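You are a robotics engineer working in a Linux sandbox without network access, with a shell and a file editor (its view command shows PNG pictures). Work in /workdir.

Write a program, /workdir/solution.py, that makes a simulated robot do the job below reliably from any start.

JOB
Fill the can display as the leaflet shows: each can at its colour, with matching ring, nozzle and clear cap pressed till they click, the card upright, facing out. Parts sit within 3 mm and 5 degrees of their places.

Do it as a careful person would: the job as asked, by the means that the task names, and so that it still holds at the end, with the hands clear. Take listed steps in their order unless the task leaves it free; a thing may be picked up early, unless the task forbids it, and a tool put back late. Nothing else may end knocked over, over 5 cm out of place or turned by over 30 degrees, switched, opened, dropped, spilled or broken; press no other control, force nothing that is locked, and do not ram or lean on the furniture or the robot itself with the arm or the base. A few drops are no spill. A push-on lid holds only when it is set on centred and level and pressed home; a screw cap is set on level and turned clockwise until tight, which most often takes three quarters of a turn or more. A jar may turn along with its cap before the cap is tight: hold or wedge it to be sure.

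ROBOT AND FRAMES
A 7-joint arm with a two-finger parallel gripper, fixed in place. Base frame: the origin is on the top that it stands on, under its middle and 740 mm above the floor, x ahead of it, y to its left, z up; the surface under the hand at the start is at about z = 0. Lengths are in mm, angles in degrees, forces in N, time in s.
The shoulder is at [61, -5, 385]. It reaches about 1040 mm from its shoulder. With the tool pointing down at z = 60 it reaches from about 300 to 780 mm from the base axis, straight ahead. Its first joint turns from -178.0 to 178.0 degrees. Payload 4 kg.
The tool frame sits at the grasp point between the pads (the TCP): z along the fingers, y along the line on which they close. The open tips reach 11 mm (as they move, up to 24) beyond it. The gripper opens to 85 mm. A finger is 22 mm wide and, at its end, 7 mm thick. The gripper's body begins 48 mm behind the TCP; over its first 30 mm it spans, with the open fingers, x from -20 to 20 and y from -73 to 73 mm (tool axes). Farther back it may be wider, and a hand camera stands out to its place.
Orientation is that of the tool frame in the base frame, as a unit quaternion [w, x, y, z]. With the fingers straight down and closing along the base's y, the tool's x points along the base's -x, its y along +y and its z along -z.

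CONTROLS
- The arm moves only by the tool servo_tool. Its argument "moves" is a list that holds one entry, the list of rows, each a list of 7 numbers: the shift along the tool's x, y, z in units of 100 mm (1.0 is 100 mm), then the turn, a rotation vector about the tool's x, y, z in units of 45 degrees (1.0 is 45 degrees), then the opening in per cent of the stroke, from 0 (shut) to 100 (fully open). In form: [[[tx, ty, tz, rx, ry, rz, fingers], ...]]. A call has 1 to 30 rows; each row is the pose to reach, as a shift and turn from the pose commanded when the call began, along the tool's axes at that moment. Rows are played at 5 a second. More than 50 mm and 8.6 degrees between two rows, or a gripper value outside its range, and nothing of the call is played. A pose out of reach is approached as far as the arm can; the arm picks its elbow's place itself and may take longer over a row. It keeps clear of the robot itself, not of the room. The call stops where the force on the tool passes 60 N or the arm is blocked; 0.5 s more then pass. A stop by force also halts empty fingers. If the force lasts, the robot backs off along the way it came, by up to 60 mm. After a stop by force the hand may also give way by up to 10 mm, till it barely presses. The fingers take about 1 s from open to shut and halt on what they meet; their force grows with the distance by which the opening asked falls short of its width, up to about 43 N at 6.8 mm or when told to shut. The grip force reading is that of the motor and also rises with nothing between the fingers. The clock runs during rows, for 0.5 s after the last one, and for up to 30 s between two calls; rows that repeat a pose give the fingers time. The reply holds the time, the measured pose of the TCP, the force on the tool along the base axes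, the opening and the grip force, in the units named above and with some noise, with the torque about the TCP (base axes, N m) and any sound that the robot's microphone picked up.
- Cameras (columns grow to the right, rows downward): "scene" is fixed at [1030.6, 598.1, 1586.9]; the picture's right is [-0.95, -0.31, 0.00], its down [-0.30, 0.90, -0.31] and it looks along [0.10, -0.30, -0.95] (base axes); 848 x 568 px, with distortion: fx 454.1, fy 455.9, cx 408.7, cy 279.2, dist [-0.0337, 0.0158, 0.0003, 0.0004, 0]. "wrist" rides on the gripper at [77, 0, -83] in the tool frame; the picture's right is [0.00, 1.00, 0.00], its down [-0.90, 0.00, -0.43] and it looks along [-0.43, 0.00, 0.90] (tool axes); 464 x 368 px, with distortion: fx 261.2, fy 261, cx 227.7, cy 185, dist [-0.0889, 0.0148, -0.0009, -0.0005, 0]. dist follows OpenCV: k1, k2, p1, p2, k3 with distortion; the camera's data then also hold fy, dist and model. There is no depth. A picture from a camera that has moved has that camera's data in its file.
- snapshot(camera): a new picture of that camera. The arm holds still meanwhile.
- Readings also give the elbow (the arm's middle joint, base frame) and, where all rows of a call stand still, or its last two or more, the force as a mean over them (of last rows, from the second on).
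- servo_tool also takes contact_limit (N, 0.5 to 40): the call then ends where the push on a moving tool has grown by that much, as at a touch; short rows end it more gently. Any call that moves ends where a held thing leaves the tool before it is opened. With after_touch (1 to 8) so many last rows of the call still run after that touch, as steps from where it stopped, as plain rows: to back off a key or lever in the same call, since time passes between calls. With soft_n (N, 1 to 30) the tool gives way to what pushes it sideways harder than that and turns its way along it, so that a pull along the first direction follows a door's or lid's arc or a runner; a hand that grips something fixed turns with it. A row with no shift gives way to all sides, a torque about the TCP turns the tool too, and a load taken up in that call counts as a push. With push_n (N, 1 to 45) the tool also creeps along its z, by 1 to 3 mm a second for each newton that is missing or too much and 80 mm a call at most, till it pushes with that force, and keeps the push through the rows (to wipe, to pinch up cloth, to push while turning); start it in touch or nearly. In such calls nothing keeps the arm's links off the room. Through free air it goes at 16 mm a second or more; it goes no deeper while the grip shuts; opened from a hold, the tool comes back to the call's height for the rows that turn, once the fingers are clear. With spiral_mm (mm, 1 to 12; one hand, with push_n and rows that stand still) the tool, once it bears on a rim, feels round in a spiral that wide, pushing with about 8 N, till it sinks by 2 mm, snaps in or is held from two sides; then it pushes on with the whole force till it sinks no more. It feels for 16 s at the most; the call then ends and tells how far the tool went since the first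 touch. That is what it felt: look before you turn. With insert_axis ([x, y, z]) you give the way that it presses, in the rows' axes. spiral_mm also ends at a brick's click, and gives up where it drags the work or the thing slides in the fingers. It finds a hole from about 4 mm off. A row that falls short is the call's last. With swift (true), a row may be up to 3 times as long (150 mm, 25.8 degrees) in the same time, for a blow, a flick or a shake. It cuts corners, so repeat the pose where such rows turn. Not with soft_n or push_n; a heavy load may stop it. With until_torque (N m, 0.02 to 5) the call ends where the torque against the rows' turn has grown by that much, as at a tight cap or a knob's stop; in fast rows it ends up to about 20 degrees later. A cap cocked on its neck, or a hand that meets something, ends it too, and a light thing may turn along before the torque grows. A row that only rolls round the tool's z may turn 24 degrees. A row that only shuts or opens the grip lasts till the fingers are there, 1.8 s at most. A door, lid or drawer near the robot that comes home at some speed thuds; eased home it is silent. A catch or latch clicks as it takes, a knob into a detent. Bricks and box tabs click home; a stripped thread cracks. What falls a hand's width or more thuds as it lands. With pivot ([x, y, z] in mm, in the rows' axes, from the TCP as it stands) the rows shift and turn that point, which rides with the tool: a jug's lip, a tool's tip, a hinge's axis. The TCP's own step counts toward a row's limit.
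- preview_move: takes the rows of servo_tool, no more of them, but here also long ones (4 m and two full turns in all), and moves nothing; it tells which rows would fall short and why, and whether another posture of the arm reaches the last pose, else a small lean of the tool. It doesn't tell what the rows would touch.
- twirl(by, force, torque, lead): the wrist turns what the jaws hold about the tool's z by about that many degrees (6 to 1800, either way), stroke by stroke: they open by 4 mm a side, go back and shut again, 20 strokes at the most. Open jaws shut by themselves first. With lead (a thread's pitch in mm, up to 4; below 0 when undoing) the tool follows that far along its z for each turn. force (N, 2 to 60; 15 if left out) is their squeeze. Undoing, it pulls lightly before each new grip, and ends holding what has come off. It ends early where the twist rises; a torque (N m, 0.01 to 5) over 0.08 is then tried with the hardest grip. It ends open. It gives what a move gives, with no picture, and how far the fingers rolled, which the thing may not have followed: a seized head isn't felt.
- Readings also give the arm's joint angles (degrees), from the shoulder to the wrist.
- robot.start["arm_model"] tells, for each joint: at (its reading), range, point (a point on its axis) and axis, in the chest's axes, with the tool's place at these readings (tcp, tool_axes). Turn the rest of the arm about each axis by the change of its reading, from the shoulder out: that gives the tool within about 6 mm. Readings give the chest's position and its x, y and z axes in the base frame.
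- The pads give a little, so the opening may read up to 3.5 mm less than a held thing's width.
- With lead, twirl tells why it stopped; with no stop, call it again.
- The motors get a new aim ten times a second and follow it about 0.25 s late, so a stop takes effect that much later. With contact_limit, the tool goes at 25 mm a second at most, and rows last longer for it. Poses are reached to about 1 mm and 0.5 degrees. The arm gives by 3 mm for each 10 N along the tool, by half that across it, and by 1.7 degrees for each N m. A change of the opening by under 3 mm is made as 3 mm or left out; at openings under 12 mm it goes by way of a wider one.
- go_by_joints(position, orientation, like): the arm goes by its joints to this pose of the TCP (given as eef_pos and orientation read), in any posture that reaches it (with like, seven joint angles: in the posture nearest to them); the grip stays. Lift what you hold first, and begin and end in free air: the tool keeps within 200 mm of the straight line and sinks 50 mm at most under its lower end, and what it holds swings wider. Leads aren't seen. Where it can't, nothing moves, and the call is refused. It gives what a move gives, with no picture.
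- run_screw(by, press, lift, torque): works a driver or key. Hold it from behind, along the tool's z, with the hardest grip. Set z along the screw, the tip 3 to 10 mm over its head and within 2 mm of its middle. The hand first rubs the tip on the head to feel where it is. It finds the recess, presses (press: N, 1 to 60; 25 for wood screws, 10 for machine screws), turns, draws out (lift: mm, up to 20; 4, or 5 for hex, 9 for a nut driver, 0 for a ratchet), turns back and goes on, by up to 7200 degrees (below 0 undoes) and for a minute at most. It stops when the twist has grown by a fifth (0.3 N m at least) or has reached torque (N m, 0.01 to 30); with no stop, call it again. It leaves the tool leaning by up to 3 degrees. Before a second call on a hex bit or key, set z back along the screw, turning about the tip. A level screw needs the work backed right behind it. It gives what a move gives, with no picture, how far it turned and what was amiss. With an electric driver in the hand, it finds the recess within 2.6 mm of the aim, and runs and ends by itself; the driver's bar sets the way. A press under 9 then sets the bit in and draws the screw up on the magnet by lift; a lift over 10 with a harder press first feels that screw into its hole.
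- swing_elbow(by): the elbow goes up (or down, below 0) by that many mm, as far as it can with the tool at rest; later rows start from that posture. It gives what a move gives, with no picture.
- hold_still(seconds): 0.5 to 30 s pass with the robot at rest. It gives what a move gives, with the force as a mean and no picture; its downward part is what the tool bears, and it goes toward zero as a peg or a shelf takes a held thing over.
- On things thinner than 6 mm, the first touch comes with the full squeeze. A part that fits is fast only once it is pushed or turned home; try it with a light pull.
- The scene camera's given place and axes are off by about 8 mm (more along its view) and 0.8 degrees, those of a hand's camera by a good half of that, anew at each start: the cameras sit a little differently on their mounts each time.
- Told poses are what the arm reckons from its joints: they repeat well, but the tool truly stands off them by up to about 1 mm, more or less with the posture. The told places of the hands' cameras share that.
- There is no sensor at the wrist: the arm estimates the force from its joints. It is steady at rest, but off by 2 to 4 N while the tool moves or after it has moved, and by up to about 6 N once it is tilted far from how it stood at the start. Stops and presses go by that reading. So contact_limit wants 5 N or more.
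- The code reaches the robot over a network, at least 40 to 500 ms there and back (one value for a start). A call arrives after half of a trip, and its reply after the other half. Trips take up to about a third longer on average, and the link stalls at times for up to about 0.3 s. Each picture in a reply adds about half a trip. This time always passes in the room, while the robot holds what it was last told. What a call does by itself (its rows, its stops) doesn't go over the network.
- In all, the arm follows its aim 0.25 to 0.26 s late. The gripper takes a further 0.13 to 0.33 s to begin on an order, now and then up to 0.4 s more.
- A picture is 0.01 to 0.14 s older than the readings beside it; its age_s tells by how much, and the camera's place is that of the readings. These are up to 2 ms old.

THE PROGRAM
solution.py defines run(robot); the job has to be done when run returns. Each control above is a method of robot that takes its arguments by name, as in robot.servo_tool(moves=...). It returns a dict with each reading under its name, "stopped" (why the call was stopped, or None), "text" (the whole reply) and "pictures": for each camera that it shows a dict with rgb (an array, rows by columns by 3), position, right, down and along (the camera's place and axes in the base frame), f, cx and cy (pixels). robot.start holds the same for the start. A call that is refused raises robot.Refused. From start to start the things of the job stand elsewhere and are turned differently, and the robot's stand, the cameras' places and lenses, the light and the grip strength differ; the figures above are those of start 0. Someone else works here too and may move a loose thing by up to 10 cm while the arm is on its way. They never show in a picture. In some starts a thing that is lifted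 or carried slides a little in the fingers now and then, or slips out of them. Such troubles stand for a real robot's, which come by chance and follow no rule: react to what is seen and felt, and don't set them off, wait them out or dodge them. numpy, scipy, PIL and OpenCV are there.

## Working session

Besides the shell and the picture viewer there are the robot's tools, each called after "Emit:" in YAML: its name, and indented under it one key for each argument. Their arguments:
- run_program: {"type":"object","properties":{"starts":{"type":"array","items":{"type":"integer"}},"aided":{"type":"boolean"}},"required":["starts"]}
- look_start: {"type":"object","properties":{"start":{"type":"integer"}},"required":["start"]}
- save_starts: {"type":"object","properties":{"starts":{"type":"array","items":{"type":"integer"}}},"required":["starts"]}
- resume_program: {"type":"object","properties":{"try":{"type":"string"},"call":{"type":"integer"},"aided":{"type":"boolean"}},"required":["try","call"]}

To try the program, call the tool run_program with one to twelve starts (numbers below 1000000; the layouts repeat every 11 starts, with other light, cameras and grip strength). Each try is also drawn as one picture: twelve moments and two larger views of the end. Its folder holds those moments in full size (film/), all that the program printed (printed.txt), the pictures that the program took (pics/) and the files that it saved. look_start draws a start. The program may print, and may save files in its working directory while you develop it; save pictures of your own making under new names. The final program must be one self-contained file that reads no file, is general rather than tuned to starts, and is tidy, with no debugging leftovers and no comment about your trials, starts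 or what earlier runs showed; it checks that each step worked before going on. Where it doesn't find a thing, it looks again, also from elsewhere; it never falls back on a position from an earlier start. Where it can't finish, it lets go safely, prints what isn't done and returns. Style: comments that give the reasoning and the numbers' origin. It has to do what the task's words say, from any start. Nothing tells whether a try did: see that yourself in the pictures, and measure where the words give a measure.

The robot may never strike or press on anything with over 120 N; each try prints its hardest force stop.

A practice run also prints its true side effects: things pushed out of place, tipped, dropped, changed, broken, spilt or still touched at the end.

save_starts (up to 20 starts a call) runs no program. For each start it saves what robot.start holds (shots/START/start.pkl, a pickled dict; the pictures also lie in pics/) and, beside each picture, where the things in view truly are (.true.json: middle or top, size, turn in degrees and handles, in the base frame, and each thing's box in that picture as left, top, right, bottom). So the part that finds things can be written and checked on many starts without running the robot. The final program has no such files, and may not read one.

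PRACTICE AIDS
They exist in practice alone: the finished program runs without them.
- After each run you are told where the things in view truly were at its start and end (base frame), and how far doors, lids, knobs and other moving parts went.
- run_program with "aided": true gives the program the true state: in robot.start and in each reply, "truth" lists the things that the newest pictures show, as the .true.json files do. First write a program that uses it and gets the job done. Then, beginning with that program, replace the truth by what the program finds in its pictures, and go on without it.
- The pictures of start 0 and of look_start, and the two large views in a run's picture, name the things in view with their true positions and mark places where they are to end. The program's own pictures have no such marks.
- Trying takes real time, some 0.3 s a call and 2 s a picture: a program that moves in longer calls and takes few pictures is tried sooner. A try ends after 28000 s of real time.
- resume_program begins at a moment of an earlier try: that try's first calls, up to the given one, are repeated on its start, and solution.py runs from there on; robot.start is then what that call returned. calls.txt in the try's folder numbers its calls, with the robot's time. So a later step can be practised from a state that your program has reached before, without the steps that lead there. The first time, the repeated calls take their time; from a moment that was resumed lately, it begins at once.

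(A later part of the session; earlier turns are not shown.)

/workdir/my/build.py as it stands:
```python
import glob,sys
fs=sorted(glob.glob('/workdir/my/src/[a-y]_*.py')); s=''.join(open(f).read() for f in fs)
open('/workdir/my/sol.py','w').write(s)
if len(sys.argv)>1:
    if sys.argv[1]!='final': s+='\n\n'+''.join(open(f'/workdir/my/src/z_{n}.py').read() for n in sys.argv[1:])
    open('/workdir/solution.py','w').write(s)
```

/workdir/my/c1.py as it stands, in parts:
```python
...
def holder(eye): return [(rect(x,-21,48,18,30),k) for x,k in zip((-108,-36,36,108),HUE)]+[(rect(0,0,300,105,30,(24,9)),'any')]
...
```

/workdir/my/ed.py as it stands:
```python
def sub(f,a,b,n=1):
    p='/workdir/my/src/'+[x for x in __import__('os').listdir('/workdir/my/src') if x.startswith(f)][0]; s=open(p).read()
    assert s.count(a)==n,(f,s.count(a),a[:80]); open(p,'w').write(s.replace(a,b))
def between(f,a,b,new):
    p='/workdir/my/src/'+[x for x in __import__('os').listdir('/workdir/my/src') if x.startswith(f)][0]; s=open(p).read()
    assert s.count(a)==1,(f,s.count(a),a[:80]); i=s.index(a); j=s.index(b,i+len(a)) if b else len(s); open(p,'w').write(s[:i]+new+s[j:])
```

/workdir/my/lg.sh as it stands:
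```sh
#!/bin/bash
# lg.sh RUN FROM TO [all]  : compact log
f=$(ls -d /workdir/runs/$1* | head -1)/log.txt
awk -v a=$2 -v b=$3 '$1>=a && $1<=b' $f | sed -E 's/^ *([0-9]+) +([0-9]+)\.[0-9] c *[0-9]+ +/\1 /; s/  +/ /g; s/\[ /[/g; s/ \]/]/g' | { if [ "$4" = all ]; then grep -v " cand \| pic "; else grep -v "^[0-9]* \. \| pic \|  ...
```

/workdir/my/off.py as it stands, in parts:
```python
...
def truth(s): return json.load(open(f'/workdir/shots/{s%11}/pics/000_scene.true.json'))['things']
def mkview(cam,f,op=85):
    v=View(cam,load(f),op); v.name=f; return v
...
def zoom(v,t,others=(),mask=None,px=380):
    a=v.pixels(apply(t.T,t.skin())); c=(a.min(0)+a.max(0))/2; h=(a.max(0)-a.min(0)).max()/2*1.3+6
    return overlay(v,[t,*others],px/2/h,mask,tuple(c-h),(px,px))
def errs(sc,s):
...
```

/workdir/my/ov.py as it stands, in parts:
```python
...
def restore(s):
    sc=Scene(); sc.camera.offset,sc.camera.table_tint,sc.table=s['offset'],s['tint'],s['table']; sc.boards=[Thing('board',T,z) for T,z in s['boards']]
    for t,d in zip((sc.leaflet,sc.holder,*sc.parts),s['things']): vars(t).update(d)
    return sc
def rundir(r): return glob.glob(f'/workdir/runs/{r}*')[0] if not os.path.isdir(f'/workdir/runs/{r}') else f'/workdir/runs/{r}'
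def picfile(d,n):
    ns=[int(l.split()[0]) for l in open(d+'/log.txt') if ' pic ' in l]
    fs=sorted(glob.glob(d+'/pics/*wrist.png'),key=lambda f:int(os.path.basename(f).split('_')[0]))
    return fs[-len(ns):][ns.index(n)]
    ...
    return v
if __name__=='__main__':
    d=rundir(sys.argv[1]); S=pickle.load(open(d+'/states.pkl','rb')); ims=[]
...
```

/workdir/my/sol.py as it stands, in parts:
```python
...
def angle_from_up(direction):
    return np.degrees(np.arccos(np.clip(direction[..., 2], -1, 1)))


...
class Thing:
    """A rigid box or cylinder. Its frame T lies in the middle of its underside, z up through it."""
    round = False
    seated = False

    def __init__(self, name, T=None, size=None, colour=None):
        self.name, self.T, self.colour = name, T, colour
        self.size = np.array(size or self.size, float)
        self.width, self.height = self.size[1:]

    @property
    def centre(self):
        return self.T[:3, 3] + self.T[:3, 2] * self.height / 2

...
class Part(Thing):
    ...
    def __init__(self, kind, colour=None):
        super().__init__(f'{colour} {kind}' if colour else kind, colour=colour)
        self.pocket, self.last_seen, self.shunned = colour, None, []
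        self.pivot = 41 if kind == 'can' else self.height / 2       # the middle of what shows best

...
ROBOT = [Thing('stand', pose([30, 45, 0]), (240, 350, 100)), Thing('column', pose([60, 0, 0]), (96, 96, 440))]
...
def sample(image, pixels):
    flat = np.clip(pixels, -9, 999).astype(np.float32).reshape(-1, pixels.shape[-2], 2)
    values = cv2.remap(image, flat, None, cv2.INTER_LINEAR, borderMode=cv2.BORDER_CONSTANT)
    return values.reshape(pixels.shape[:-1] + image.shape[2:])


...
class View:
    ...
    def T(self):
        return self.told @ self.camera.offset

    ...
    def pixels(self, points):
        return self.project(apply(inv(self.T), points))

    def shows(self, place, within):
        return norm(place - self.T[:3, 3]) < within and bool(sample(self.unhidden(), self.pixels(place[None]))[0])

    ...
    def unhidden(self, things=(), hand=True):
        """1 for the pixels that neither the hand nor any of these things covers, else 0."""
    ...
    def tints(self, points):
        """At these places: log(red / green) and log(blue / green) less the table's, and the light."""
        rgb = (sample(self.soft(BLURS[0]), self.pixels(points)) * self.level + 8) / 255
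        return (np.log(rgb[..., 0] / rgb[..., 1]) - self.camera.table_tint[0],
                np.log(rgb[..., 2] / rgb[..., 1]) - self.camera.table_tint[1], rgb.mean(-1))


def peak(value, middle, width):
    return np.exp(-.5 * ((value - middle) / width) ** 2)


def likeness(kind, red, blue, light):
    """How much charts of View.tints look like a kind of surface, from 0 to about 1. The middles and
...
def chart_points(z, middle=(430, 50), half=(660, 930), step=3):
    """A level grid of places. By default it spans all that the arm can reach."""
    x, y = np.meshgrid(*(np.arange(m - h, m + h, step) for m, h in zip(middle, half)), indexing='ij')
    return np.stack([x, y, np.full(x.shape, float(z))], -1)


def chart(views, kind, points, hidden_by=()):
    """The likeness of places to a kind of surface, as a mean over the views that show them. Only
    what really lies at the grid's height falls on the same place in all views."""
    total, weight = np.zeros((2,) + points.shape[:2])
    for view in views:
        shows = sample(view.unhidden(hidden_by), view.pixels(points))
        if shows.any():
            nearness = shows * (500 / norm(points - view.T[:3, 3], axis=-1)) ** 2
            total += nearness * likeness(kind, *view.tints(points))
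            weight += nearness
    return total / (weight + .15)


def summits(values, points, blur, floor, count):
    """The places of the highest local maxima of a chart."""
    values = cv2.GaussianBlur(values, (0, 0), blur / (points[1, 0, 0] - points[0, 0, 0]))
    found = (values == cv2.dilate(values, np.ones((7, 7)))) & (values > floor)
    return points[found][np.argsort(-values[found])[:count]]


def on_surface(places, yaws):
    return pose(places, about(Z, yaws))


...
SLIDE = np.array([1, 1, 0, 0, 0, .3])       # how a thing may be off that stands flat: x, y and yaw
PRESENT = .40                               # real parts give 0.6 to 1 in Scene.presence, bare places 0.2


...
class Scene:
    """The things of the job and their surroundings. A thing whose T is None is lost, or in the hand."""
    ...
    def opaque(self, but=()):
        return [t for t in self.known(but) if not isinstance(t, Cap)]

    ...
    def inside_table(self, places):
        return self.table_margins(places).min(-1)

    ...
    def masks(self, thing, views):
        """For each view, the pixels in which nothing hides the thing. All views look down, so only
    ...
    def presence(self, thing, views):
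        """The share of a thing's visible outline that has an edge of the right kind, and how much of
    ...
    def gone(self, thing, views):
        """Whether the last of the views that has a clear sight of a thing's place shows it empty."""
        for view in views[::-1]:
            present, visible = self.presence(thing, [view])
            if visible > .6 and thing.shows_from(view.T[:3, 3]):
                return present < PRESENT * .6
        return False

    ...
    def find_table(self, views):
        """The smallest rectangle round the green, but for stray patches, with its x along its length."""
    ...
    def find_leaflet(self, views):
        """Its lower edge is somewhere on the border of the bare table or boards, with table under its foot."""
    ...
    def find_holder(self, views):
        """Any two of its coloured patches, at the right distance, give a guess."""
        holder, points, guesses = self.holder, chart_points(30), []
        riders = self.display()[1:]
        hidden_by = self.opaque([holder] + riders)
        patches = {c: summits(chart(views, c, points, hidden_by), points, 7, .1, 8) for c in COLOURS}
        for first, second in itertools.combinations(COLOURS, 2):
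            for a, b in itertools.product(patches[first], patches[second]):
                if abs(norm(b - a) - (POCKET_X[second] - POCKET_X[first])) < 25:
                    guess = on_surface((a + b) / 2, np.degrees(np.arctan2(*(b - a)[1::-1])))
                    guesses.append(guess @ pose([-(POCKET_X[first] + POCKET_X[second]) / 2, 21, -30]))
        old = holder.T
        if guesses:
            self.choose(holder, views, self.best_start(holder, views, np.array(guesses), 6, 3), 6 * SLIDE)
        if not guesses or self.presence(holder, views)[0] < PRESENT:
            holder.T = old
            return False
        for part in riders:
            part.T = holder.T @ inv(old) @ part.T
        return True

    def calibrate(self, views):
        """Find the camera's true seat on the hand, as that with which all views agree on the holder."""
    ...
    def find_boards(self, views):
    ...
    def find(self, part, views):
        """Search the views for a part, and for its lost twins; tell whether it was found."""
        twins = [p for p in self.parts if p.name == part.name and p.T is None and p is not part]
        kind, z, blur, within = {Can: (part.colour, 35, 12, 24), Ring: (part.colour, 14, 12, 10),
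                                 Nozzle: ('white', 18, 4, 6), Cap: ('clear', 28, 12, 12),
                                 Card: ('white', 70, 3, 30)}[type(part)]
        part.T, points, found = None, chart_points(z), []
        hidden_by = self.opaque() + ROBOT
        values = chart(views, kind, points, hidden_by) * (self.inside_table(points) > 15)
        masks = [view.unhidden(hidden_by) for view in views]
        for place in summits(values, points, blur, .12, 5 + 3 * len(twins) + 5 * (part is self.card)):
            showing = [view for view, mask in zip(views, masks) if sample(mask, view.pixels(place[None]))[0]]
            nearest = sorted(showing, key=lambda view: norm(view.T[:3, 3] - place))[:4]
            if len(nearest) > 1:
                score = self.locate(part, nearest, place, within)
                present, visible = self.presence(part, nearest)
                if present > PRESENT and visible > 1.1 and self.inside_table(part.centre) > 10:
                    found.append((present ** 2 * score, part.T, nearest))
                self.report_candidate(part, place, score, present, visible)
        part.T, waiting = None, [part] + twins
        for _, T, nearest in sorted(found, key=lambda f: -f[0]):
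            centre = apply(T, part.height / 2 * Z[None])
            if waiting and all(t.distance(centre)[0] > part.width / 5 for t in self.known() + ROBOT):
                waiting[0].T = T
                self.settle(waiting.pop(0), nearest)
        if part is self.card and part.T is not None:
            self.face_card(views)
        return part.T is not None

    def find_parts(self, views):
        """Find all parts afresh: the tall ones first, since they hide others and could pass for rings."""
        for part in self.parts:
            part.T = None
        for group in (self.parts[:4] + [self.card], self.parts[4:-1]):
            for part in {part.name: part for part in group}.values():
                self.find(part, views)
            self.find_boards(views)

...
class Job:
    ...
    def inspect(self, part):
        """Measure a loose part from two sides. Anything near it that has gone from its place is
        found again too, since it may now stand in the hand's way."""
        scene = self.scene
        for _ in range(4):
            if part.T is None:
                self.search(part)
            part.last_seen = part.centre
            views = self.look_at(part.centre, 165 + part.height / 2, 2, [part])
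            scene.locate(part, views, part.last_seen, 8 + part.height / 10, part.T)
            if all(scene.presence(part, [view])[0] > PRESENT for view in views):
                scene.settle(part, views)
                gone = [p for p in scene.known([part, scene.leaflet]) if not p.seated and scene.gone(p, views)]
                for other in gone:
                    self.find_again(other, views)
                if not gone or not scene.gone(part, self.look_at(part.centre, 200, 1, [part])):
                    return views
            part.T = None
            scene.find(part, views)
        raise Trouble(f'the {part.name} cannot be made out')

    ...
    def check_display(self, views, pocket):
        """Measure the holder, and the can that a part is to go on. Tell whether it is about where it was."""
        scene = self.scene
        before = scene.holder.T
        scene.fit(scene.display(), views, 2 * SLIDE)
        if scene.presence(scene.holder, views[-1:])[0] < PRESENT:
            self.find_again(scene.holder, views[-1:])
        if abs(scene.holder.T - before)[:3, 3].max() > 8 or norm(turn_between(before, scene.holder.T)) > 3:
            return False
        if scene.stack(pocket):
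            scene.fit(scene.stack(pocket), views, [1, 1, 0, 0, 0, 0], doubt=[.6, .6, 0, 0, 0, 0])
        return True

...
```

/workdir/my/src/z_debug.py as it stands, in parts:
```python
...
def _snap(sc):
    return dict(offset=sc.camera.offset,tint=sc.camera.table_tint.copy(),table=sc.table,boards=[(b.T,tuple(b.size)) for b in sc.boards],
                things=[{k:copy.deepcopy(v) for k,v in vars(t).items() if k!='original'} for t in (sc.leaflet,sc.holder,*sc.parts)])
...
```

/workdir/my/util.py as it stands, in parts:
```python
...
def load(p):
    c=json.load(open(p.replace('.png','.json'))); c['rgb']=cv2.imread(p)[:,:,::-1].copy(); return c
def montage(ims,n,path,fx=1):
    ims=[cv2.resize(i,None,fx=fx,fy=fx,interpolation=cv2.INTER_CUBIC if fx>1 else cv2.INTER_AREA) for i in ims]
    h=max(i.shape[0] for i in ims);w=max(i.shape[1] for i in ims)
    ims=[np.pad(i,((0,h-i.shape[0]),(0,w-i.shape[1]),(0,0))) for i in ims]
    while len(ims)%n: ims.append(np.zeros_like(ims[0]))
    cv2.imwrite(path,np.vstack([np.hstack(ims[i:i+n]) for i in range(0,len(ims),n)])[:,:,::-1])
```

Emit:
run_program:
  starts: [0,5,1,7]
  aided: true

```text
start 0: the program crashed; ended at 108 s after 42 calls; force stops 0; side effects: none; picture: runs/015_start0/film.png
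truly, at the start (base frame, mm): can display holder middle [505.0, 114.0, 15.0], turned -30.0 degrees; red pocket can middle [406.0, -227.0, 71.0], turned 144.0 degrees; yellow pocket can middle [510.0, -186.0, 71.0], turned -177.0 degrees; green pocket can middle [414.0, -133.0, 71.0], turned -153.0 degrees; blue pocket can middle [551.0, -112.0, 71.0], turned -168.0 degrees; display card middle [603.0, -178.0, 41.0], turned 83.0 degrees; red colour ring middle [538.0, 316.0, 14.0], turned 101.0 degrees; spray nozzle middle [605.0, 412.0, 16.0], turned 90.0 degrees; clear overcap middle [619.0, 516.0, 28.0], turned 80.0 degrees; yellow colour ring middle [366.0, 293.0, 6.0], turned 81.0 degrees; spray nozzle middle [528.0, 412.0, 16.0], turned 90.0 degrees; clear overcap middle [534.0, 460.0, 28.0], turned 177.0 degrees; green colour ring middle [653.0, 432.0, 11.0], turned -86.0 degrees; spray nozzle middle [500.0, 415.0, 16.0], turned 170.0 degrees; clear overcap middle [384.0, 565.0, 20.0], turned 106.0 degrees; blue colour ring middle [464.0, 327.0, 14.0], turned 139.0 degrees
truly, at the end (base frame, mm): can display holder middle [505.0, 114.0, 15.0], turned -30.0 degrees; red pocket can middle [406.0, -227.0, 71.0], turned 144.0 degrees; yellow pocket can middle [510.0, -186.0, 71.0], turned -177.0 degrees; green pocket can middle [414.0, -133.0, 71.0], turned -153.0 degrees; blue pocket can middle [551.0, -112.0, 71.0], turned -168.0 degrees; display card middle [603.0, -178.0, 41.0], turned 83.0 degrees; red colour ring middle [538.0, 316.0, 14.0], turned 101.0 degrees; spray nozzle middle [605.0, 412.0, 16.0], turned 90.0 degrees; clear overcap middle [619.0, 516.0, 28.0], turned 80.0 degrees; yellow colour ring middle [366.0, 293.0, 6.0], turned 81.0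 degrees; spray nozzle middle [528.0, 412.0, 16.0], turned 90.0 degrees; clear overcap middle [534.0, 460.0, 28.0], turned 177.0 degrees; green colour ring middle [653.0, 432.0, 11.0], turned -86.0 degrees; spray nozzle middle [500.0, 415.0, 16.0], turned 170.0 degrees; clear overcap middle [384.0, 565.0, 20.0], turned 106.0 degrees; blue colour ring middle [464.0, 327.0, 14.0], turned 139.0 degrees
Traceback (most recent call last):
  File "solution.py", line 1797, in run
    try: _run(r)
         ~~~~^^^
  File "solution.py", line 1687, in run
    job.fill()
    ~~~~~~~~^^
  File "solution.py", line 1671, in fill
    self.fit_part(part)
    ~~~~~~~~~~~~~^^^^^^
  File "solution.py", line 1786, in _fit_part
    pickle.dump(dict(_snap(j.scene),asked=j.arm.asked),open('ck_%d.pkl'%_D.calls,'wb')); _dump()
    ~~~~~~~~~~~^^^^^^^^^^^^^^^^^^^^^^^^^^^^^^^^^^^^^^^^^^^^^^^^^^^^^^^^^^^^^^^^^^^^^^^^
_pickle.PicklingError: Can't pickle <class '<run_path>.Thing'>: import of module '<run_path>' failed

Traceback (most recent call last):
  File "solution.py", line 1800, in run
    finally: _dump(); log('END')
             ~~~~~^^
  File "solution.py", line 1766, in _dump
    def _dump(): pickle.dump(_D.states,open('states.pkl','wb'))
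                 ~~~~~~~~~~~^^^^^^^^^^^^^^^^^^^^^^^^^^^^^^^^^^^
_pickle.PicklingError: Can't pickle <class '<run_path>.Thing'>: import of module '<run_path>' failed

start 5: the program crashed; ended at 98 s after 37 calls; force stops 0; side effects: none; picture: runs/015_start5/film.png
truly, at the start (base frame, mm): can display holder middle [622.0, 51.0, 15.0], turned -8.0 degrees; red pocket can middle [819.0, -224.0, 71.0], turned 79.0 degrees; yellow pocket can middle [889.0, -304.0, 63.0], turned 169.0 degrees; green pocket can middle [741.0, -165.0, 71.0], turned 121.0 degrees; blue pocket can middle [790.0, -103.0, 71.0], turned 162.0 degrees; display card middle [896.0, -50.0, 41.0], turned 138.0 degrees; red colour ring middle [511.0, 221.0, 14.0], turned 17.0 degrees; spray nozzle middle [526.0, 331.0, 16.0], turned 135.0 degrees; clear overcap middle [432.0, 407.0, 26.0], turned -29.0 degrees; yellow colour ring middle [383.0, 117.0, 14.0], turned 27.0 degrees; spray nozzle middle [501.0, 296.0, 16.0], turned -47.0 degrees; clear overcap middle [296.0, 313.0, 20.0], turned -146.0 degrees; green colour ring middle [628.0, 283.0, 10.0], turned 45.0 degrees; spray nozzle middle [422.0, 197.0, 16.0], turned 162.0 degrees; clear overcap middle [363.0, 257.0, 28.0], turned 49.0 degrees; blue colour ring middle [448.0, 151.0, 14.0], turned -83.0 degrees
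truly, at the end (base frame, mm): can display holder middle [622.0, 51.0, 15.0], turned -8.0 degrees; red pocket can middle [819.0, -224.0, 71.0], turned 79.0 degrees; yellow pocket can middle [889.0, -304.0, 63.0], turned 169.0 degrees; green pocket can middle [741.0, -165.0, 71.0], turned 121.0 degrees; blue pocket can middle [790.0, -103.0, 71.0], turned 162.0 degrees; display card middle [896.0, -50.0, 41.0], turned 138.0 degrees; red colour ring middle [511.0, 221.0, 14.0], turned 17.0 degrees; spray nozzle middle [526.0, 331.0, 16.0], turned 135.0 degrees; clear overcap middle [432.0, 407.0, 26.0], turned -29.0 degrees; yellow colour ring middle [383.0, 117.0, 14.0], turned 27.0 degrees; spray nozzle middle [501.0, 296.0, 16.0], turned -47.0 degrees; clear overcap middle [296.0, 313.0, 20.0], turned -146.0 degrees; green colour ring middle [628.0, 283.0, 10.0], turned 45.0 degrees; spray nozzle middle [422.0, 197.0, 16.0], turned 162.0 degrees; clear overcap middle [363.0, 257.0, 28.0], turned 49.0 degrees; blue colour ring middle [448.0, 151.0, 14.0], turned -83.0 degrees
Traceback (most recent call last):
  File "solution.py", line 1797, in run
    try: _run(r)
         ~~~~^^^
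  File "solution.py", line 1687, in run
    job.fill()
    ~~~~~~~~^^
  File "solution.py", line 1671, in fill
    self.fit_part(part)
    ~~~~~~~~~~~~~^^^^^^
  File "solution.py", line 1786, in _fit_part
    pickle.dump(dict(_snap(j.scene),asked=j.arm.asked),open('ck_%d.pkl'%_D.calls,'wb')); _dump()
    ~~~~~~~~~~~^^^^^^^^^^^^^^^^^^^^^^^^^^^^^^^^^^^^^^^^^^^^^^^^^^^^^^^^^^^^^^^^^^^^^^^^
_pickle.PicklingError: Can't pickle <class '<run_path>.Thing'>: import of module '<run_path>' failed

Traceback (most recent call last):
  File "solution.py", line 1800, in run
    finally: _dump(); log('END')
             ~~~~~^^
  File "solution.py", line 1766, in _dump
    def _dump(): pickle.dump(_D.states,open('states.pkl','wb'))
                 ~~~~~~~~~~~^^^^^^^^^^^^^^^^^^^^^^^^^^^^^^^^^^^
_pickle.PicklingError: Can't pickle <class '<run_path>.Thing'>: import of module '<run_path>' failed

start 1: the program crashed; ended at 186 s after 54 calls; force stops 0; side effects: none; picture: runs/015_start1/film.png
truly, at the start (base frame, mm): can display holder middle [682.0, 90.0, 15.0], turned 124.0 degrees; red pocket can middle [806.0, -217.0, 71.0], turned -42.0 degrees; yellow pocket can middle [874.0, -147.0, 71.0], turned -116.0 degrees; green pocket can middle [656.0, -76.0, 22.0], turned -136.0 degrees; blue pocket can middle [787.0, -94.0, 71.0], turned -129.0 degrees; display card middle [909.0, -89.0, 41.0], turned 135.0 degrees; red colour ring middle [506.0, 250.0, 14.0], turned 57.0 degrees; spray nozzle middle [526.0, 330.0, 16.0], turned 135.0 degrees; clear overcap middle [467.0, 406.0, 28.0], turned 160.0 degrees; yellow colour ring middle [415.0, 88.0, 14.0], turned 93.0 degrees; spray nozzle middle [471.0, 276.0, 16.0], turned 135.0 degrees; clear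 overcap middle [407.0, 346.0, 28.0], turned -92.0 degrees; green colour ring middle [571.0, 285.0, 14.0], turned 135.0 degrees; spray nozzle middle [417.0, 222.0, 16.0], turned 135.0 degrees; clear overcap middle [298.0, 317.0, 20.0], turned -173.0 degrees; blue colour ring middle [455.0, 196.0, 14.0], turned -60.0 degrees
truly, at the end (base frame, mm): can display holder middle [682.0, 90.0, 15.0], turned 124.0 degrees; red pocket can middle [806.0, -217.0, 71.0], turned -42.0 degrees; yellow pocket can middle [874.0, -147.0, 71.0], turned -116.0 degrees; green pocket can middle [656.0, -76.0, 22.0], turned -136.0 degrees; blue pocket can middle [787.0, -94.0, 71.0], turned -129.0 degrees; display card middle [909.0, -89.0, 41.0], turned 135.0 degrees; red colour ring middle [506.0, 250.0, 14.0], turned 57.0 degrees; spray nozzle middle [526.0, 330.0, 16.0], turned 135.0 degrees; clear overcap middle [467.0, 406.0, 28.0], turned 160.0 degrees; yellow colour ring middle [415.0, 88.0, 14.0], turned 93.0 degrees; spray nozzle middle [471.0, 276.0, 16.0], turned 135.0 degrees; clear overcap middle [407.0, 346.0, 28.0], turned -92.0 degrees; green colour ring middle [571.0, 285.0, 14.0], turned 135.0 degrees; spray nozzle middle [417.0, 222.0, 16.0], turned 135.0 degrees; clear overcap middle [298.0, 317.0, 20.0], turned -173.0 degrees; blue colour ring middle [455.0, 196.0, 14.0], turned -60.0 degrees
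Traceback (most recent call last):
  File "solution.py", line 1797, in run
    try: _run(r)
         ~~~~^^^
  File "solution.py", line 1687, in run
    job.fill()
    ~~~~~~~~^^
  File "solution.py", line 1671, in fill
    self.fit_part(part)
    ~~~~~~~~~~~~~^^^^^^
  File "solution.py", line 1786, in _fit_part
    pickle.dump(dict(_snap(j.scene),asked=j.arm.asked),open('ck_%d.pkl'%_D.calls,'wb')); _dump()
    ~~~~~~~~~~~^^^^^^^^^^^^^^^^^^^^^^^^^^^^^^^^^^^^^^^^^^^^^^^^^^^^^^^^^^^^^^^^^^^^^^^^
_pickle.PicklingError: Can't pickle <class '<run_path>.Thing'>: import of module '<run_path>' failed

Traceback (most recent call last):
  File "solution.py", line 1800, in run
    finally: _dump(); log('END')
             ~~~~~^^
  File "solution.py", line 1766, in _dump
    def _dump(): pickle.dump(_D.states,open('states.pkl','wb'))
                 ~~~~~~~~~~~^^^^^^^^^^^^^^^^^^^^^^^^^^^^^^^^^^^
_pickle.PicklingError: Can't pickle <class '<run_path>.Thing'>: import of module '<run_path>' failed

start 7: the program crashed; ended at 124 s after 40 calls; force stops 0; side effects: none; picture: runs/015_start7/film.png
truly, at the start (base frame, mm): can display holder middle [384.0, 344.0, 15.0], turned 71.0 degrees; red pocket can middle [281.0, -119.0, 22.0], turned -179.0 degrees; yellow pocket can middle [363.0, -72.0, 63.0], turned 46.0 degrees; green pocket can middle [267.0, 132.0, 71.0], turned 137.0 degrees; blue pocket can middle [392.0, 132.0, 71.0], turned 112.0 degrees; display card middle [441.0, 49.0, 41.0], turned 87.0 degrees; red colour ring middle [364.0, 550.0, 14.0], turned -74.0 degrees; spray nozzle middle [456.0, 612.0, 16.0], turned 90.0 degrees; clear overcap middle [415.0, 759.0, 20.0], turned 4.0 degrees; yellow colour ring middle [225.0, 548.0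, 14.0], turned 90.0 degrees; spray nozzle middle [369.0, 617.0, 16.0], turned 145.0 degrees; clear overcap middle [456.0, 693.0, 28.0], turned 5.0 degrees; green colour ring middle [456.0, 548.0, 14.0], turned 90.0 degrees; spray nozzle middle [302.0, 612.0, 16.0], turned 90.0 degrees; clear overcap middle [254.0, 676.0, 28.0], turned -45.0 degrees; blue colour ring middle [302.0, 548.0, 14.0], turned 90.0 degrees
truly, at the end (base frame, mm): can display holder middle [384.0, 344.0, 15.0], turned 71.0 degrees; red pocket can middle [281.0, -119.0, 22.0], turned -179.0 degrees; yellow pocket can middle [363.0, -72.0, 63.0], turned 46.0 degrees; green pocket can middle [267.0, 132.0, 71.0], turned 137.0 degrees; blue pocket can middle [392.0, 132.0, 71.0], turned 112.0 degrees; display card middle [441.0, 49.0, 41.0], turned 87.0 degrees; red colour ring middle [364.0, 550.0, 14.0], turned -74.0 degrees; spray nozzle middle [456.0, 612.0, 16.0], turned 90.0 degrees; clear overcap middle [415.0, 759.0, 20.0], turned 4.0 degrees; yellow colour ring middle [225.0, 548.0, 14.0], turned 90.0 degrees; spray nozzle middle [369.0, 617.0, 16.0], turned 145.0 degrees; clear overcap middle [456.0, 693.0, 28.0], turned 5.0 degrees; green colour ring middle [456.0, 548.0, 14.0], turned 90.0 degrees; spray nozzle middle [302.0, 612.0, 16.0], turned 90.0 degrees; clear overcap middle [254.0, 676.0, 28.0], turned -45.0 degrees; blue colour ring middle [302.0, 548.0, 14.0], turned 90.0 degrees
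Traceback (most recent call last):
  File "solution.py", line 1797, in run
    try: _run(r)
         ~~~~^^^
  File "solution.py", line 1687, in run
    job.fill()
    ~~~~~~~~^^
  File "solution.py", line 1671, in fill
    self.fit_part(part)
    ~~~~~~~~~~~~~^^^^^^
  File "solution.py", line 1786, in _fit_part
    pickle.dump(dict(_snap(j.scene),asked=j.arm.asked),open('ck_%d.pkl'%_D.calls,'wb')); _dump()
    ~~~~~~~~~~~^^^^^^^^^^^^^^^^^^^^^^^^^^^^^^^^^^^^^^^^^^^^^^^^^^^^^^^^^^^^^^^^^^^^^^^^
_pickle.PicklingError: Can't pickle <class '<run_path>.Thing'>: import of module '<run_path>' failed

Traceback (most recent call last):
  File "solution.py", line 1800, in run
    finally: _dump(); log('END')
             ~~~~~^^
  File "solution.py", line 1766, in _dump
    def _dump(): pickle.dump(_D.states,open('states.pkl','wb'))
                 ~~~~~~~~~~~^^^^^^^^^^^^^^^^^^^^^^^^^^^^^^^^^^^
_pickle.PicklingError: Can't pickle <class '<run_path>.Thing'>: import of module '<run_path>' failed
```

```bash
cd /workdir/my; python - <<'E'
from ed import *
sub('z_debug','table=sc.table,','table=sc.table and (sc.table.T,tuple(sc.table.size)),')
sub('z_debug',"sc.camera.offset,sc.camera.table_tint,sc.table=s['offset'],s['tint'],s['table'];","sc.camera.offset,sc.camera.table_tint,sc.table=s['offset'],s['tint'],Thing('table',*s['table']);")
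s=open('ov.py').read().replace("s['tint'],s['table'];","s['tint'],Thing('table',*s['table']) if isinstance(s['table'],tuple) else None;"); open('ov.py','w').write(s)
E
python build.py debug; W=420 ./lg.sh 015_start1 0 60
```

```text
0 > survey
1 > sweep
23 offset [-0.8 -4.9 1.] [-0.1 0.6 0.3] holder [682.4 89.8 15.] t0 y124 ERR [0.4 -0.2 0.] tilt 0/0 dyaw-0.3
35 find ['red can [806.4 -216.6 70.5] t0 y-3 ERR [0.4 0.4 -0.5] tilt 0/0']
35 find ['yellow can [874.2 -147.1 70.5] t0 y2 ERR [0.2 -0.1 -0.5] tilt 0/0']
35 find ['green can [655.1 -76.4 22.5] t90 y44 ERR [-0.9 -0.4 0.5] tilt 90/90']
35 find ['blue can [787.1 -94.2 70.5] t0 y6 ERR [0.1 -0.2 -0.5] tilt 0/0']
35 find ['card None']
35 find ['red ring [505.4 249.9 14.] t0 y-1 ERR [-0.6 -0.1 0.] tilt 0/0']
35 find ['yellow ring [415.1 87.9 14.] t0 y-2 ERR [0.1 -0.1 0.] tilt 0/0']
35 find ['green ring [571.1 285.3 14.] t0 y-2 ERR [0.1 0.3 -0.] tilt 0/0']
35 find ['blue ring [455. 196.7 14.] t0 y-1 ERR [0. 0.7 -0.] tilt 0/0']
35 find ['nozzle [525.9 330.6 16.] t0 y-0 ERR [-0.1 0.6 -0.] tilt 0/0', 'nozzle [416.9 221.5 16.] t0 y1 ERR [-0.1 -0.5 0.] tilt 0/0', 'nozzle [362.3 167.1 16.] t0 y-1 ERR [-54.7 -54.9 -0.] tilt 0/0', 'nozzle [471.3 275.9 16.] t0 y1 ERR [0.3 -0.1 0.] tilt 0/0']
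35 find ['cap [466.5 407.4 27.5] t0 y-0 ERR [-0.5 1.4 -0.5] tilt 0/0', 'cap [297.4 317.3 19.5] t0 y-1 ERR [-0.6 0.3 -0.5] tilt 0/0', 'cap [274.7 98.1 19.5] t0 y-1 ERR [-23.3 -218.9 -0.5] tilt 0/0', 'cap [406.2 346.1 27.5] t0 y1 ERR [-0.8 0.1 -0.5] tilt 0/0']
38 find ['red can [806.4 -216.6 70.5] t0 y3 ERR [0.4 0.4 -0.5] tilt 0/0']
38 find ['yellow can [874.2 -147.2 70.5] t0 y2 ERR [0.2 -0.2 -0.5] tilt 0/0']
38 find ['green can [655.1 -76.4 22.5] t90 y-136 ERR [-0.9 -0.4 0.5] tilt 90/90']
38 find ['blue can [787.1 -94.2 70.5] t0 y-1 ERR [0.1 -0.2 -0.5] tilt 0/0']
38 find ['card None']
38 find ['red ring [505.4 249.9 14.] t0 y1 ERR [-0.6 -0.1 -0.] tilt 0/0']
38 find ['yellow ring [414.6 88. 14.] t0 y-1 ERR [-0.4 -0. 0.] tilt 0/0']
38 find ['green ring [571.1 285.3 14.] t0 y2 ERR [0.1 0.3 -0.] tilt 0/0']
38 find ['blue ring [455.2 196.5 14.] t0 y-1 ERR [0.2 0.5 -0.] tilt 0/0']
38 find ['nozzle [362.6 167. 16.] t0 y-0 ERR [-54.4 -55. 0.] tilt 0/0', 'nozzle [471.3 275.9 16.] t0 y-1 ERR [0.3 -0.1 0.] tilt 0/0', 'nozzle [525.9 330.6 16.] t0 y-1 ERR [-0.1 0.6 -0.] tilt 0/0', 'nozzle [417. 221.2 16.] t0 y-0 ERR [0. -0.8 0.] tilt 0/0']
38 find ['cap [297.5 317.3 19.5] t0 y-1 ERR [-0.5 0.3 -0.5] tilt 0/0', 'cap [466.4 407.4 27.5] t0 y-0 ERR [-0.6 1.4 -0.5] tilt 0/0', 'cap [275.1 97.9 19.5] t0 y-2 ERR [-22.9 -219.1 -0.5] tilt 0/0', 'cap [406.2 346. 27.5] t0 y3 ERR [-0.8 0. -0.5] tilt 0/0']
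38 > search card
46 find ['card None']
50 find ['card None']
54 find ['card [634.6 278.4 32.5] t0 y135 ERR [-274.4 367.4 -8.5] tilt 0/0 dyaw-0.5']
54 Traceback (most recent call last):
```

```bash
cd /workdir/my; cat > t12.py <<'E'
# offline survey on a run's pictures: python t12.py RUN NPICS
from ov import *
def survey(run,n):
    d=rundir(run); fs=sorted(glob.glob(d+'/pics/*wrist.png'),key=lambda f:int(os.path.basename(f).split('_')[0]))
    fs=[f for f in fs if not os.path.basename(f).startswith('000')][:n]
    sc=Scene(); vs=[mkview(sc.camera,f) for f in fs]
    sc.find_table(vs[:8]); sc.find_leaflet(vs[:8]); sc.find_holder(vs[:8]); sc.calibrate(vs[:12]); sc.find_boards(vs)
    for p in sc.parts[:4]: sc.find(p,vs)
    return sc,vs
if __name__=='__main__':
    sc,vs=survey(sys.argv[1],int(sys.argv[2])); s=int(sys.argv[1].split('start')[1])
    pickle.dump((sc,vs),open('sv.pkl','wb'))
    Scene.report_candidate=lambda s,p,pl,score,pr,vi: print('   cand',pl,p.centre.round(),'y%.0f s%.0f p%.2f v%.1f'%(np.degrees(np.arctan2(p.T[1,0],p.T[0,0])),score,pr,vi))
    sc.find(sc.card,vs); t=truth(s)[5]; print(t['centre'])
    sc.card.T=on_surface([*t['centre'][:2],8],t['yaw']); ims=[]
    for v in vs:
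        if v.shows(sc.card.centre,2000):
            print(v.name[-14:],norm(v.T[:3,3]-sc.card.centre).round(),sc.presence(sc.card,[v])); ims.append(zoom(v,sc.card,mask=sc.masks(sc.card,[v])[0],px=280))
    montage(ims,5,'a.png')
E
ls ../runs/015_start1/pics | head -8; python t12.py 015_start1 17
```

```text
000_scene.json
000_scene.png
000_wrist.json
000_wrist.png
006_wrist.json
006_wrist.png
008_wrist.json
008_wrist.png
   cand [ 985. -373.   70.] [1017. -351.   32.] y43 s271 p0.16 v2.1
   cand [679. -76.  70.] [703. -54.  33.] y124 s530 p0.25 v2.0
   cand [283. 101.  70.] [288. 134.  32.] y89 s223 p0.03 v3.6
   cand [ 685. -103.   70.] [ 699. -117.   32.] y133 s868 p0.19 v2.4
[909.0, -89.0, 41.0]
/006_wrist.png 631.0 (np.float32(0.9591291), np.float32(1.0))
/016_wrist.png 733.0 (np.float32(1.0), np.float32(0.27048367))
/020_wrist.png 452.0 (np.float32(1.0), np.float32(0.48023167))
/030_wrist.png 597.0 (np.float32(0.5603194), np.float32(1.0))
/032_wrist.png 807.0 (np.float32(0.22080177), np.float32(1.0))
/037_wrist.png 305.0 (np.float32(1.0), np.float32(1.0))
/040_wrist.png 305.0 (np.float32(1.0), np.float32(0.660784))
/043_wrist.png 308.0 (np.float32(1.0), np.float32(1.0))
/046_wrist.png 312.0 (np.float32(1.0), np.float32(0.69655967))
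```

View /workdir/my/a.png

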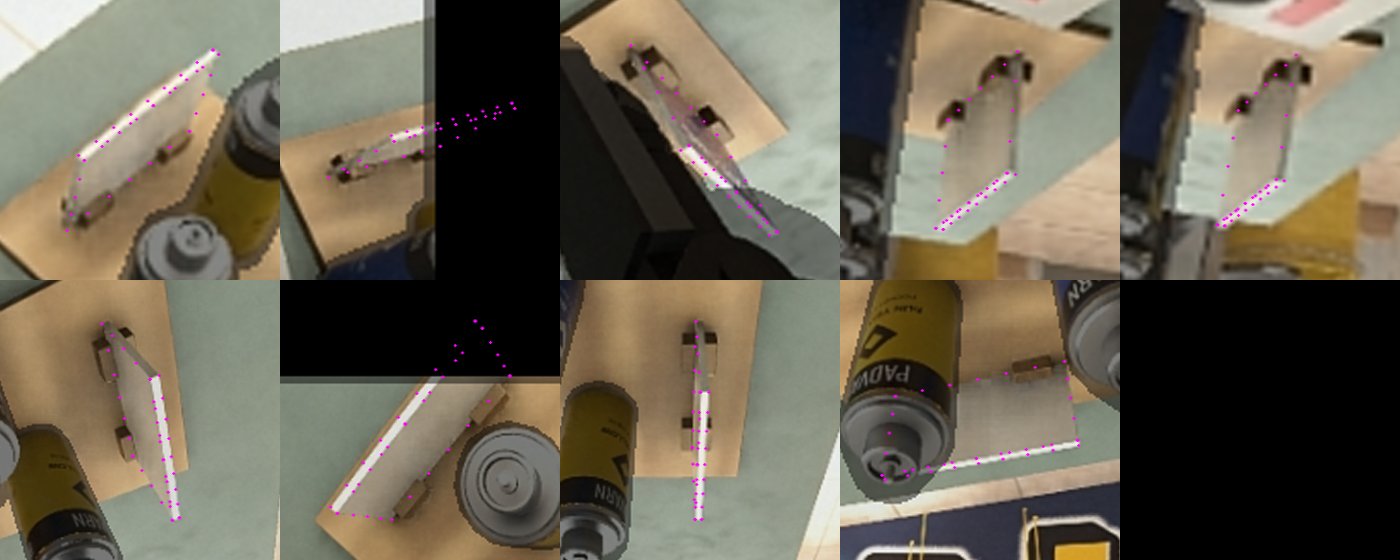

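```bash
cd /workdir/my; python - <<'E'
from ov import *
sc,vs=pickle.load(open('sv.pkl','rb')); sc.card.T=None
print(sc.camera.table_tint)
hid=sc.opaque()+ROBOT; ims=[]
for z in (65,70,73):
    P=chart_points(z,(909,-89),(120,120)); c=chart(vs,'white',P,hid); ims.append(c); print(z,c.max(),cv2.GaussianBlur(c,(0,0),1).max())
P=chart_points(73,(909,-89),(120,120))
for v in vs:
    if v.shows(np.array([909,-89,73.]),2000): 
        ims.append(chart([v],'white',P,hid)); 
r,b,l=vs[-1].tints(np.array([[909,-89,73.]])); print(r,b,l)
montage([np.dstack([np.uint8(np.clip(c,0,1)*255)]*3) for c in ims],6,'a.png',2.8)
E
```

```text
[-0.1 -0.1]
65 0.8277609282556158 0.5371105916558948
70 0.9030972399962406 0.6190060355026847
73 0.9200050558877222 0.6752553768126184
[0.1] [0.1] [0.]
```

View /workdir/my/a.png

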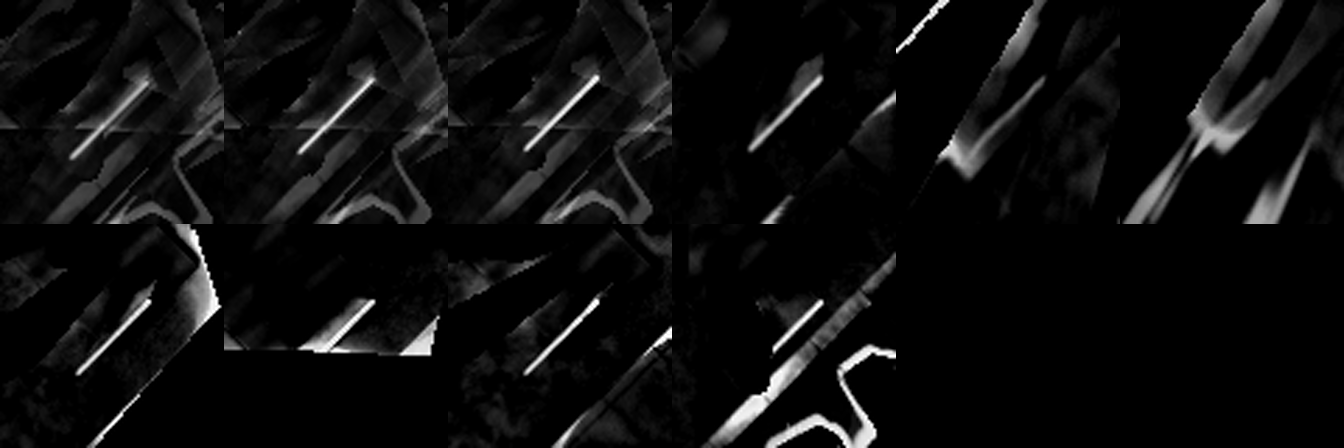

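```bash
cd /workdir/my; python - <<'E'
from ed import *
sub('d',"cv2.INTER_LINEAR, borderMode=cv2.BORDER_CONSTANT)","cv2.INTER_LINEAR, borderMode=cv2.BORDER_REPLICATE)")
between('d','def chart(views','def summits(','''def chart(views, kind, points, hidden_by=(), confirmed=False):
    """The likeness of places to a kind of surface, as a mean over the views that show them. Only
    what really lies at the grid's height falls on the same place in all views. To be confirmed,
    it must do so without its best view, which rules out glints."""
    values, weights = np.zeros((2, len(views)) + points.shape[:2], np.float32)
    for i, view in enumerate(views):
        shows = sample(view.unhidden(hidden_by), view.pixels(points))
        if shows.any():
            values[i] = shows * likeness(kind, *view.tints(points))
            weights[i] = shows * (500 / norm(points - view.T[:3, 3], axis=-1)) ** 2
    if confirmed:
        np.put_along_axis(weights, (values + (weights > 0)).argmax(0)[None], 0, 0)
    return (values * weights).sum(0) / (weights.sum(0) + .15)


def streaks(values, length):
    """How well a thin line of this many cells, in any direction, lies on a chart at each place."""
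    x, y = np.meshgrid(*[np.arange(length) - length // 2] * 2)
    lines = [np.float32(peak(x * np.sin(a) - y * np.cos(a), 0, .8) * (np.hypot(x, y) < length / 2))
             for a in np.radians(np.arange(0, 180, 5))]
    means = np.array([cv2.filter2D(values, -1, line / line.sum()) for line in lines])
    return means.max(0) - means.mean(0)


''')
sub('e',"Card: ('white', 70, 3, 30)}","Card: ('white', 71, 3, 15)}")
sub('e','''        values = chart(views, kind, points, hidden_by) * (self.inside_table(points) > 15)
''','''        values = chart(views, kind, points, hidden_by, True) * (self.inside_table(points) > 15)
        if part is self.card:
            values = streaks(values, 37)
''')
sub('e',"summits(values, points, blur, .12, 5 + 3 * len(twins) + 5 * (part is self.card))","summits(values, points, blur, .08, 5 + 3 * len(twins))")
sub('e','''                if present > PRESENT and visible > 1.1 and self.inside_table(part.centre) > 10:
''','''                mirage = sum(norm(part.centre - missed) < 25 for missed in part.missed_at) > 1
                if present > part.evident and visible > 1.1 and self.inside_table(part.centre) > 10 and not mirage:
''')
sub('e','''PRESENT = .40                               # real parts give 0.6 to 1 in Scene.presence, bare places 0.2
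''','')
sub('e','present < PRESENT * .6','present < thing.evident * .6')
sub('e','self.presence(holder, views)[0] < PRESENT','self.presence(holder, views)[0] < holder.evident')
sub('h','scene.presence(part, [view])[0] > PRESENT','scene.presence(part, [view])[0] > part.evident')
sub('h','views[-1:])[0] < PRESENT','views[-1:])[0] < scene.holder.evident')
sub('h','''            part.T = None
            scene.find(part, views)
        raise''','''            part.missed_at.append(part.last_seen)
            scene.find(part, views)
        part.missed_at = []
        raise''')
sub('b','''    round = False
    seated = False
''','''    round = seated = False
    evident = .4        # the least Scene.presence that counts: real things give 0.6 to 1, bare places 0.2
''')
sub('b','''        self.pocket, self.last_seen, self.shunned = colour, None, []
''','''        self.pocket, self.last_seen = colour, None
        self.missed_at, self.shunned = [], []       # where it was looked for in vain; hand poses that failed
''')
sub('b','''    round = False
    seat_z, entry, engaged, snaps = 18''','''    round = False
    evident = .65       # any bright border passes for one side of its white upper edge, and gives 0.5
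    seat_z, entry, engaged, snaps = 18''')
E
grep -n PRESENT src/*.py; cat t7.py
```

```text
from off import *
import pickle
def one(s):
    sc,vs=pickle.load(open(f'/tmp/sc{s}.pkl','rb'))
    sc.find_parts(vs)
    print(s,[p.name for p in sc.parts if p.T is None],errs(sc,s),[p.centre.round() for p in sc.parts[8:16] if p.T is not None and min(norm(p.centre-t['centre']) for t in truth(s))>20],flush=True)
    pickle.dump(sc,open(f'/workdir/my/lay{s}.pkl','wb'))
if __name__=='__main__':
    from multiprocessing import Pool
    with Pool(2) as P: P.map(one,range(11),1)
```

```bash
cd /workdir/my; cat > t7.py <<'E'
from t12 import *
def one(a):
    run,n=a; s=int(run.split('start')[1]); t0=time.time()
    sc,vs=survey(run,n); t1=time.time(); sc.find_parts(vs)
    print(run,'%.0f %.0f'%(t1-t0,time.time()-t1),[p.name for p in sc.parts if p.T is None],errs(sc,s),[(p.name,p.centre.round().tolist(),round(angle_from_up(p.T[:3,2]))) for p in sc.parts[8:16] if p.T is not None and min(norm(p.centre-t['centre']) for t in truth(s))>20],flush=True)
if __name__=='__main__':
    from multiprocessing import Pool
    L=[(f'015_start{s}',17) for s in (0,5,1,7)]+[(f'008_start{s}',8) for s in range(11)]
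    if sys.argv[1:]: L=[(a,int(sys.argv[1])) for a in sys.argv[2:]]
    with Pool(2) as P: P.map(one,L,1)
E
time python t7.py
```

```text
015_start5 13 23 [] ['nozzle [-0.3 -0.1 -0.6] dt90 dy0', 'nozzle [ 0.2  1.1 -0.6] dt90 dy0', 'nozzle [ 0.3 -0.8 -0.6] dt90 dy0'] [('nozzle', [323.0, 135.0, 7.0], 90), ('cap', [243.0, 146.0, 20.0], 0)]
015_start0 15 26 [] ['nozzle [-0.3  0.8 -0.6] dt90 dy0', 'cap [-0.4  1.7 -0.9] dt6 dy0', 'nozzle [-0.5  1.6 -0.6] dt90 dy0', 'nozzle [-1.2  1.9 -0.6] dt90 dy0', 'cap [-1.   2.3 -1.1] dt6 dy0'] [('nozzle', [373.0, 414.0, 15.0], 90), ('cap', [245.0, 375.0, 19.0], 0)]
015_start1 14 23 [] ['green can [-1.8  0.5  0.1] dt-5 dy0'] [('nozzle', [363.0, 167.0, 16.0], 0), ('cap', [275.0, 98.0, 20.0], 0)]
015_start7 14 25 [] ['nozzle [ 0.6 -0.5 -0.6] dt90 dy0', 'nozzle [ 1.3 -0.1 -0.6] dt90 dy0', 'nozzle [ 1.  -0.6 -0.6] dt90 dy0', 'cap [ 0.8 -1.9  2.1] dt9 dy0'] [('nozzle', [204.0, 618.0, 15.0], 90), ('cap', [119.0, 641.0, 20.0], 0)]
008_start0 11 17 [] ['nozzle [ 0.1  2.  -0.6] dt90 dy0', 'cap [-1.7  2.5 -0.5] dt0 dy0', 'nozzle [-0.4  1.8 -0.6] dt90 dy0', 'nozzle [-0.8  2.1 -0.6] dt90 dy0', 'cap [-2.1  2.1 -0.5] dt0 dy0', 'blue ring [-1.4  1.1 -0.9] dt7 dy0'] [('nozzle', [373.0, 414.0, 15.0], 90), ('cap', [244.0, 374.0, 20.0], 0)]
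008_start1 11 17 [] ['nozzle [ 0.6  0.9 -0.6] dt90 dy0', 'cap [-0.1  3.5 -4.1] dt7 dy0', 'yellow ring [-0.5  0.7 -0.8] dt7 dy0', 'nozzle [ 0.7  0.1 -0.6] dt90 dy0'] [('nozzle', [363.0, 167.0, 15.0], 90), ('cap', [275.0, 98.0, 19.0], 0)]
008_start2 10 16 [] ['nozzle [ 1.9 -1.6 -0.6] dt90 dy0', 'yellow ring [-0.5 -0.3 -0.3] dt8 dy0', 'nozzle [ 1.2 -1.9  4.6] dt93 dy0', 'nozzle [ 1.1 -1.9 -0.6] dt90 dy0', 'cap [ 0.1  0.6 -3. ] dt-5 dy0'] [('nozzle', [388.0, 138.0, 15.0], 90), ('cap', [243.0, 86.0, 19.0], 0)]
008_start3 10 16 [] ['red can [ 1.8  3.  -0.5] dt0 dy0', 'yellow can [ 1.8  2.6 -0.5] dt0 dy0', 'red ring [0.4 1.9 0.4] dt9 dy0', 'nozzle [ 0.9  2.3 -0.6] dt90 dy0', 'yellow ring [-2.4  7.   1.6] dt12 dy0', 'nozzle [-0.   2.  -0.6] dt90 dy0', 'nozzle [-0.   1.9 -0.6] dt90 dy0', 'blue ring [ 0.8  0.7 -2.1] dt7 dy0'] [('nozzle', [174.0, 330.0, 15.0], 90), ('cap', [160.0, 203.0, 19.0], 0)]
008_start4 9 14 [] ['nozzle [ 0.5 -1.2 -0.6] dt90 dy0', 'yellow ring [ 0.3 -0.4 -2.8] dt12 dy0', 'nozzle [ 0.6 -1.5 -0.6] dt90 dy0', 'cap [ 2.  -3.4 -0.4] dt7 dy0', 'green ring [ 0.3 -1.6 -0.1] dt7 dy0', 'nozzle [ 0.4 -2.  -0.6] dt90 dy0'] [('nozzle', [232.0, 287.0, 15.0], 90), ('cap', [205.0, 162.0, 20.0], 10)]
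008_start5 9 16 [] ['nozzle [ 0.3 -0.  -0.6] dt90 dy0', 'yellow ring [-0.9  1.  -1.2] dt10 dy0', 'nozzle [ 0.6 -0.4 -0.6] dt90 dy0', 'nozzle [-0.6 -1.3  5.3] dt85 dy0'] [('nozzle', [322.0, 135.0, 7.0], 90), ('cap', [243.0, 146.0, 19.0], 0)]
008_start6 9 14 ['nozzle', 'nozzle', 'nozzle', 'cap', 'cap'] ['nozzle [ 0.3  1.7 -0.6] dt90 dy0', 'cap [-164.4  -67.1   -0.5] dt0 dy0', 'nozzle [77.3  1.7 -0.6] dt90 dy0', 'cap [130.2 -97.5  -6.2] dt74 dy0', 'green ring [-0.4  1.  -0.6] dt-7 dy0', 'nozzle [154.3   1.7  -0.6] dt90 dy0', 'cap [ 57.2 -94.5  -6.2] dt74 dy0', 'blue ring [ 0.4 -1.   2.5] dt8 dy0'] [('cap', [509.0, 588.0, 22.0], 74), ('cap', [128.0, 694.0, 20.0], 0)]
008_start7 9 14 ['nozzle', 'cap', 'cap'] ['red can [-0.2  0.1 -0.2] dt5 dy0', 'nozzle [-1.  -0.8 -0.6] dt90 dy0', 'cap [-297.3 -117.9   -0.9] dt7 dy0', 'nozzle [86.  -5.8 -0.6] dt90 dy0', 'cap [-338.3  -51.9   -8.9] dt7 dy0', 'nozzle [-99.5   6.6  -0.6] dt90 dy0', 'cap [-136.3  -34.9   -8.9] dt7 dy0', 'blue ring [-1.2 -1.3  0.7] dt9 dy0'] [('nozzle', [202.0, 619.0, 15.0], 90), ('nozzle', [116.0, 666.0, 16.0], 0), ('cap', [322.0, -61.0, 18.0], 25), ('cap', [118.0, 641.0, 19.0], 7)]
008_start8 11 17 [] ['nozzle [ 0.8 -0.6 -0.6] dt90 dy0', 'cap [ 2.1 -1.4  1.4] dt9 dy0', 'nozzle [ 0.9 -0.8 -0.6] dt90 dy0', 'nozzle [-0.2 -1.   4.7] dt91 dy0'] [('nozzle', [362.0, 167.0, 15.0], 90), ('cap', [259.0, 125.0, 20.0], 0)]
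008_start9 9 15 [] ['nozzle [ 2.2  0.2 -0.6] dt90 dy0', 'cap [-0.4  0.7 -2.6] dt6 dy0', 'nozzle [ 0.7 -0.4 -0.6] dt90 dy0', 'cap [ 0.5  0.1 -1.8] dt-6 dy0', 'green ring [ 0.7 -0.5  0.8] dt-5 dy0', 'nozzle [ 0.9 -1.1 -0.6] dt90 dy0', 'blue ring [ 0.5 -1.1 -6. ] dt-22 dy0'] [('nozzle', [280.0, 204.0, 15.0], 90), ('cap', [219.0, 173.0, 21.0], 9)]
008_start10 9 15 ['yellow can'] ['yellow can MISSING', 'red ring [ 0.2 -0.7 -1.7] dt14 dy0', 'nozzle [ 0.4 -0.6 -0.6] dt90 dy0', 'cap [-0.3  0.  -0.3] dt7 dy0', 'nozzle [ 1.4 -0.3 -0.6] dt90 dy0', 'cap [ 0.5  0.6 -1.3] dt7 dy0', 'nozzle [ 0.8  1.3 -0.6] dt90 dy0', 'blue ring [ 0.3 -0.8 -1.9] dt13 dy0'] [('nozzle', [662.0, 281.0, 15.0], 90), ('cap', [528.0, 333.0, 19.0], 0)]
real	3m49.035s
user	7m11.070s
sys	0m2.171s
```

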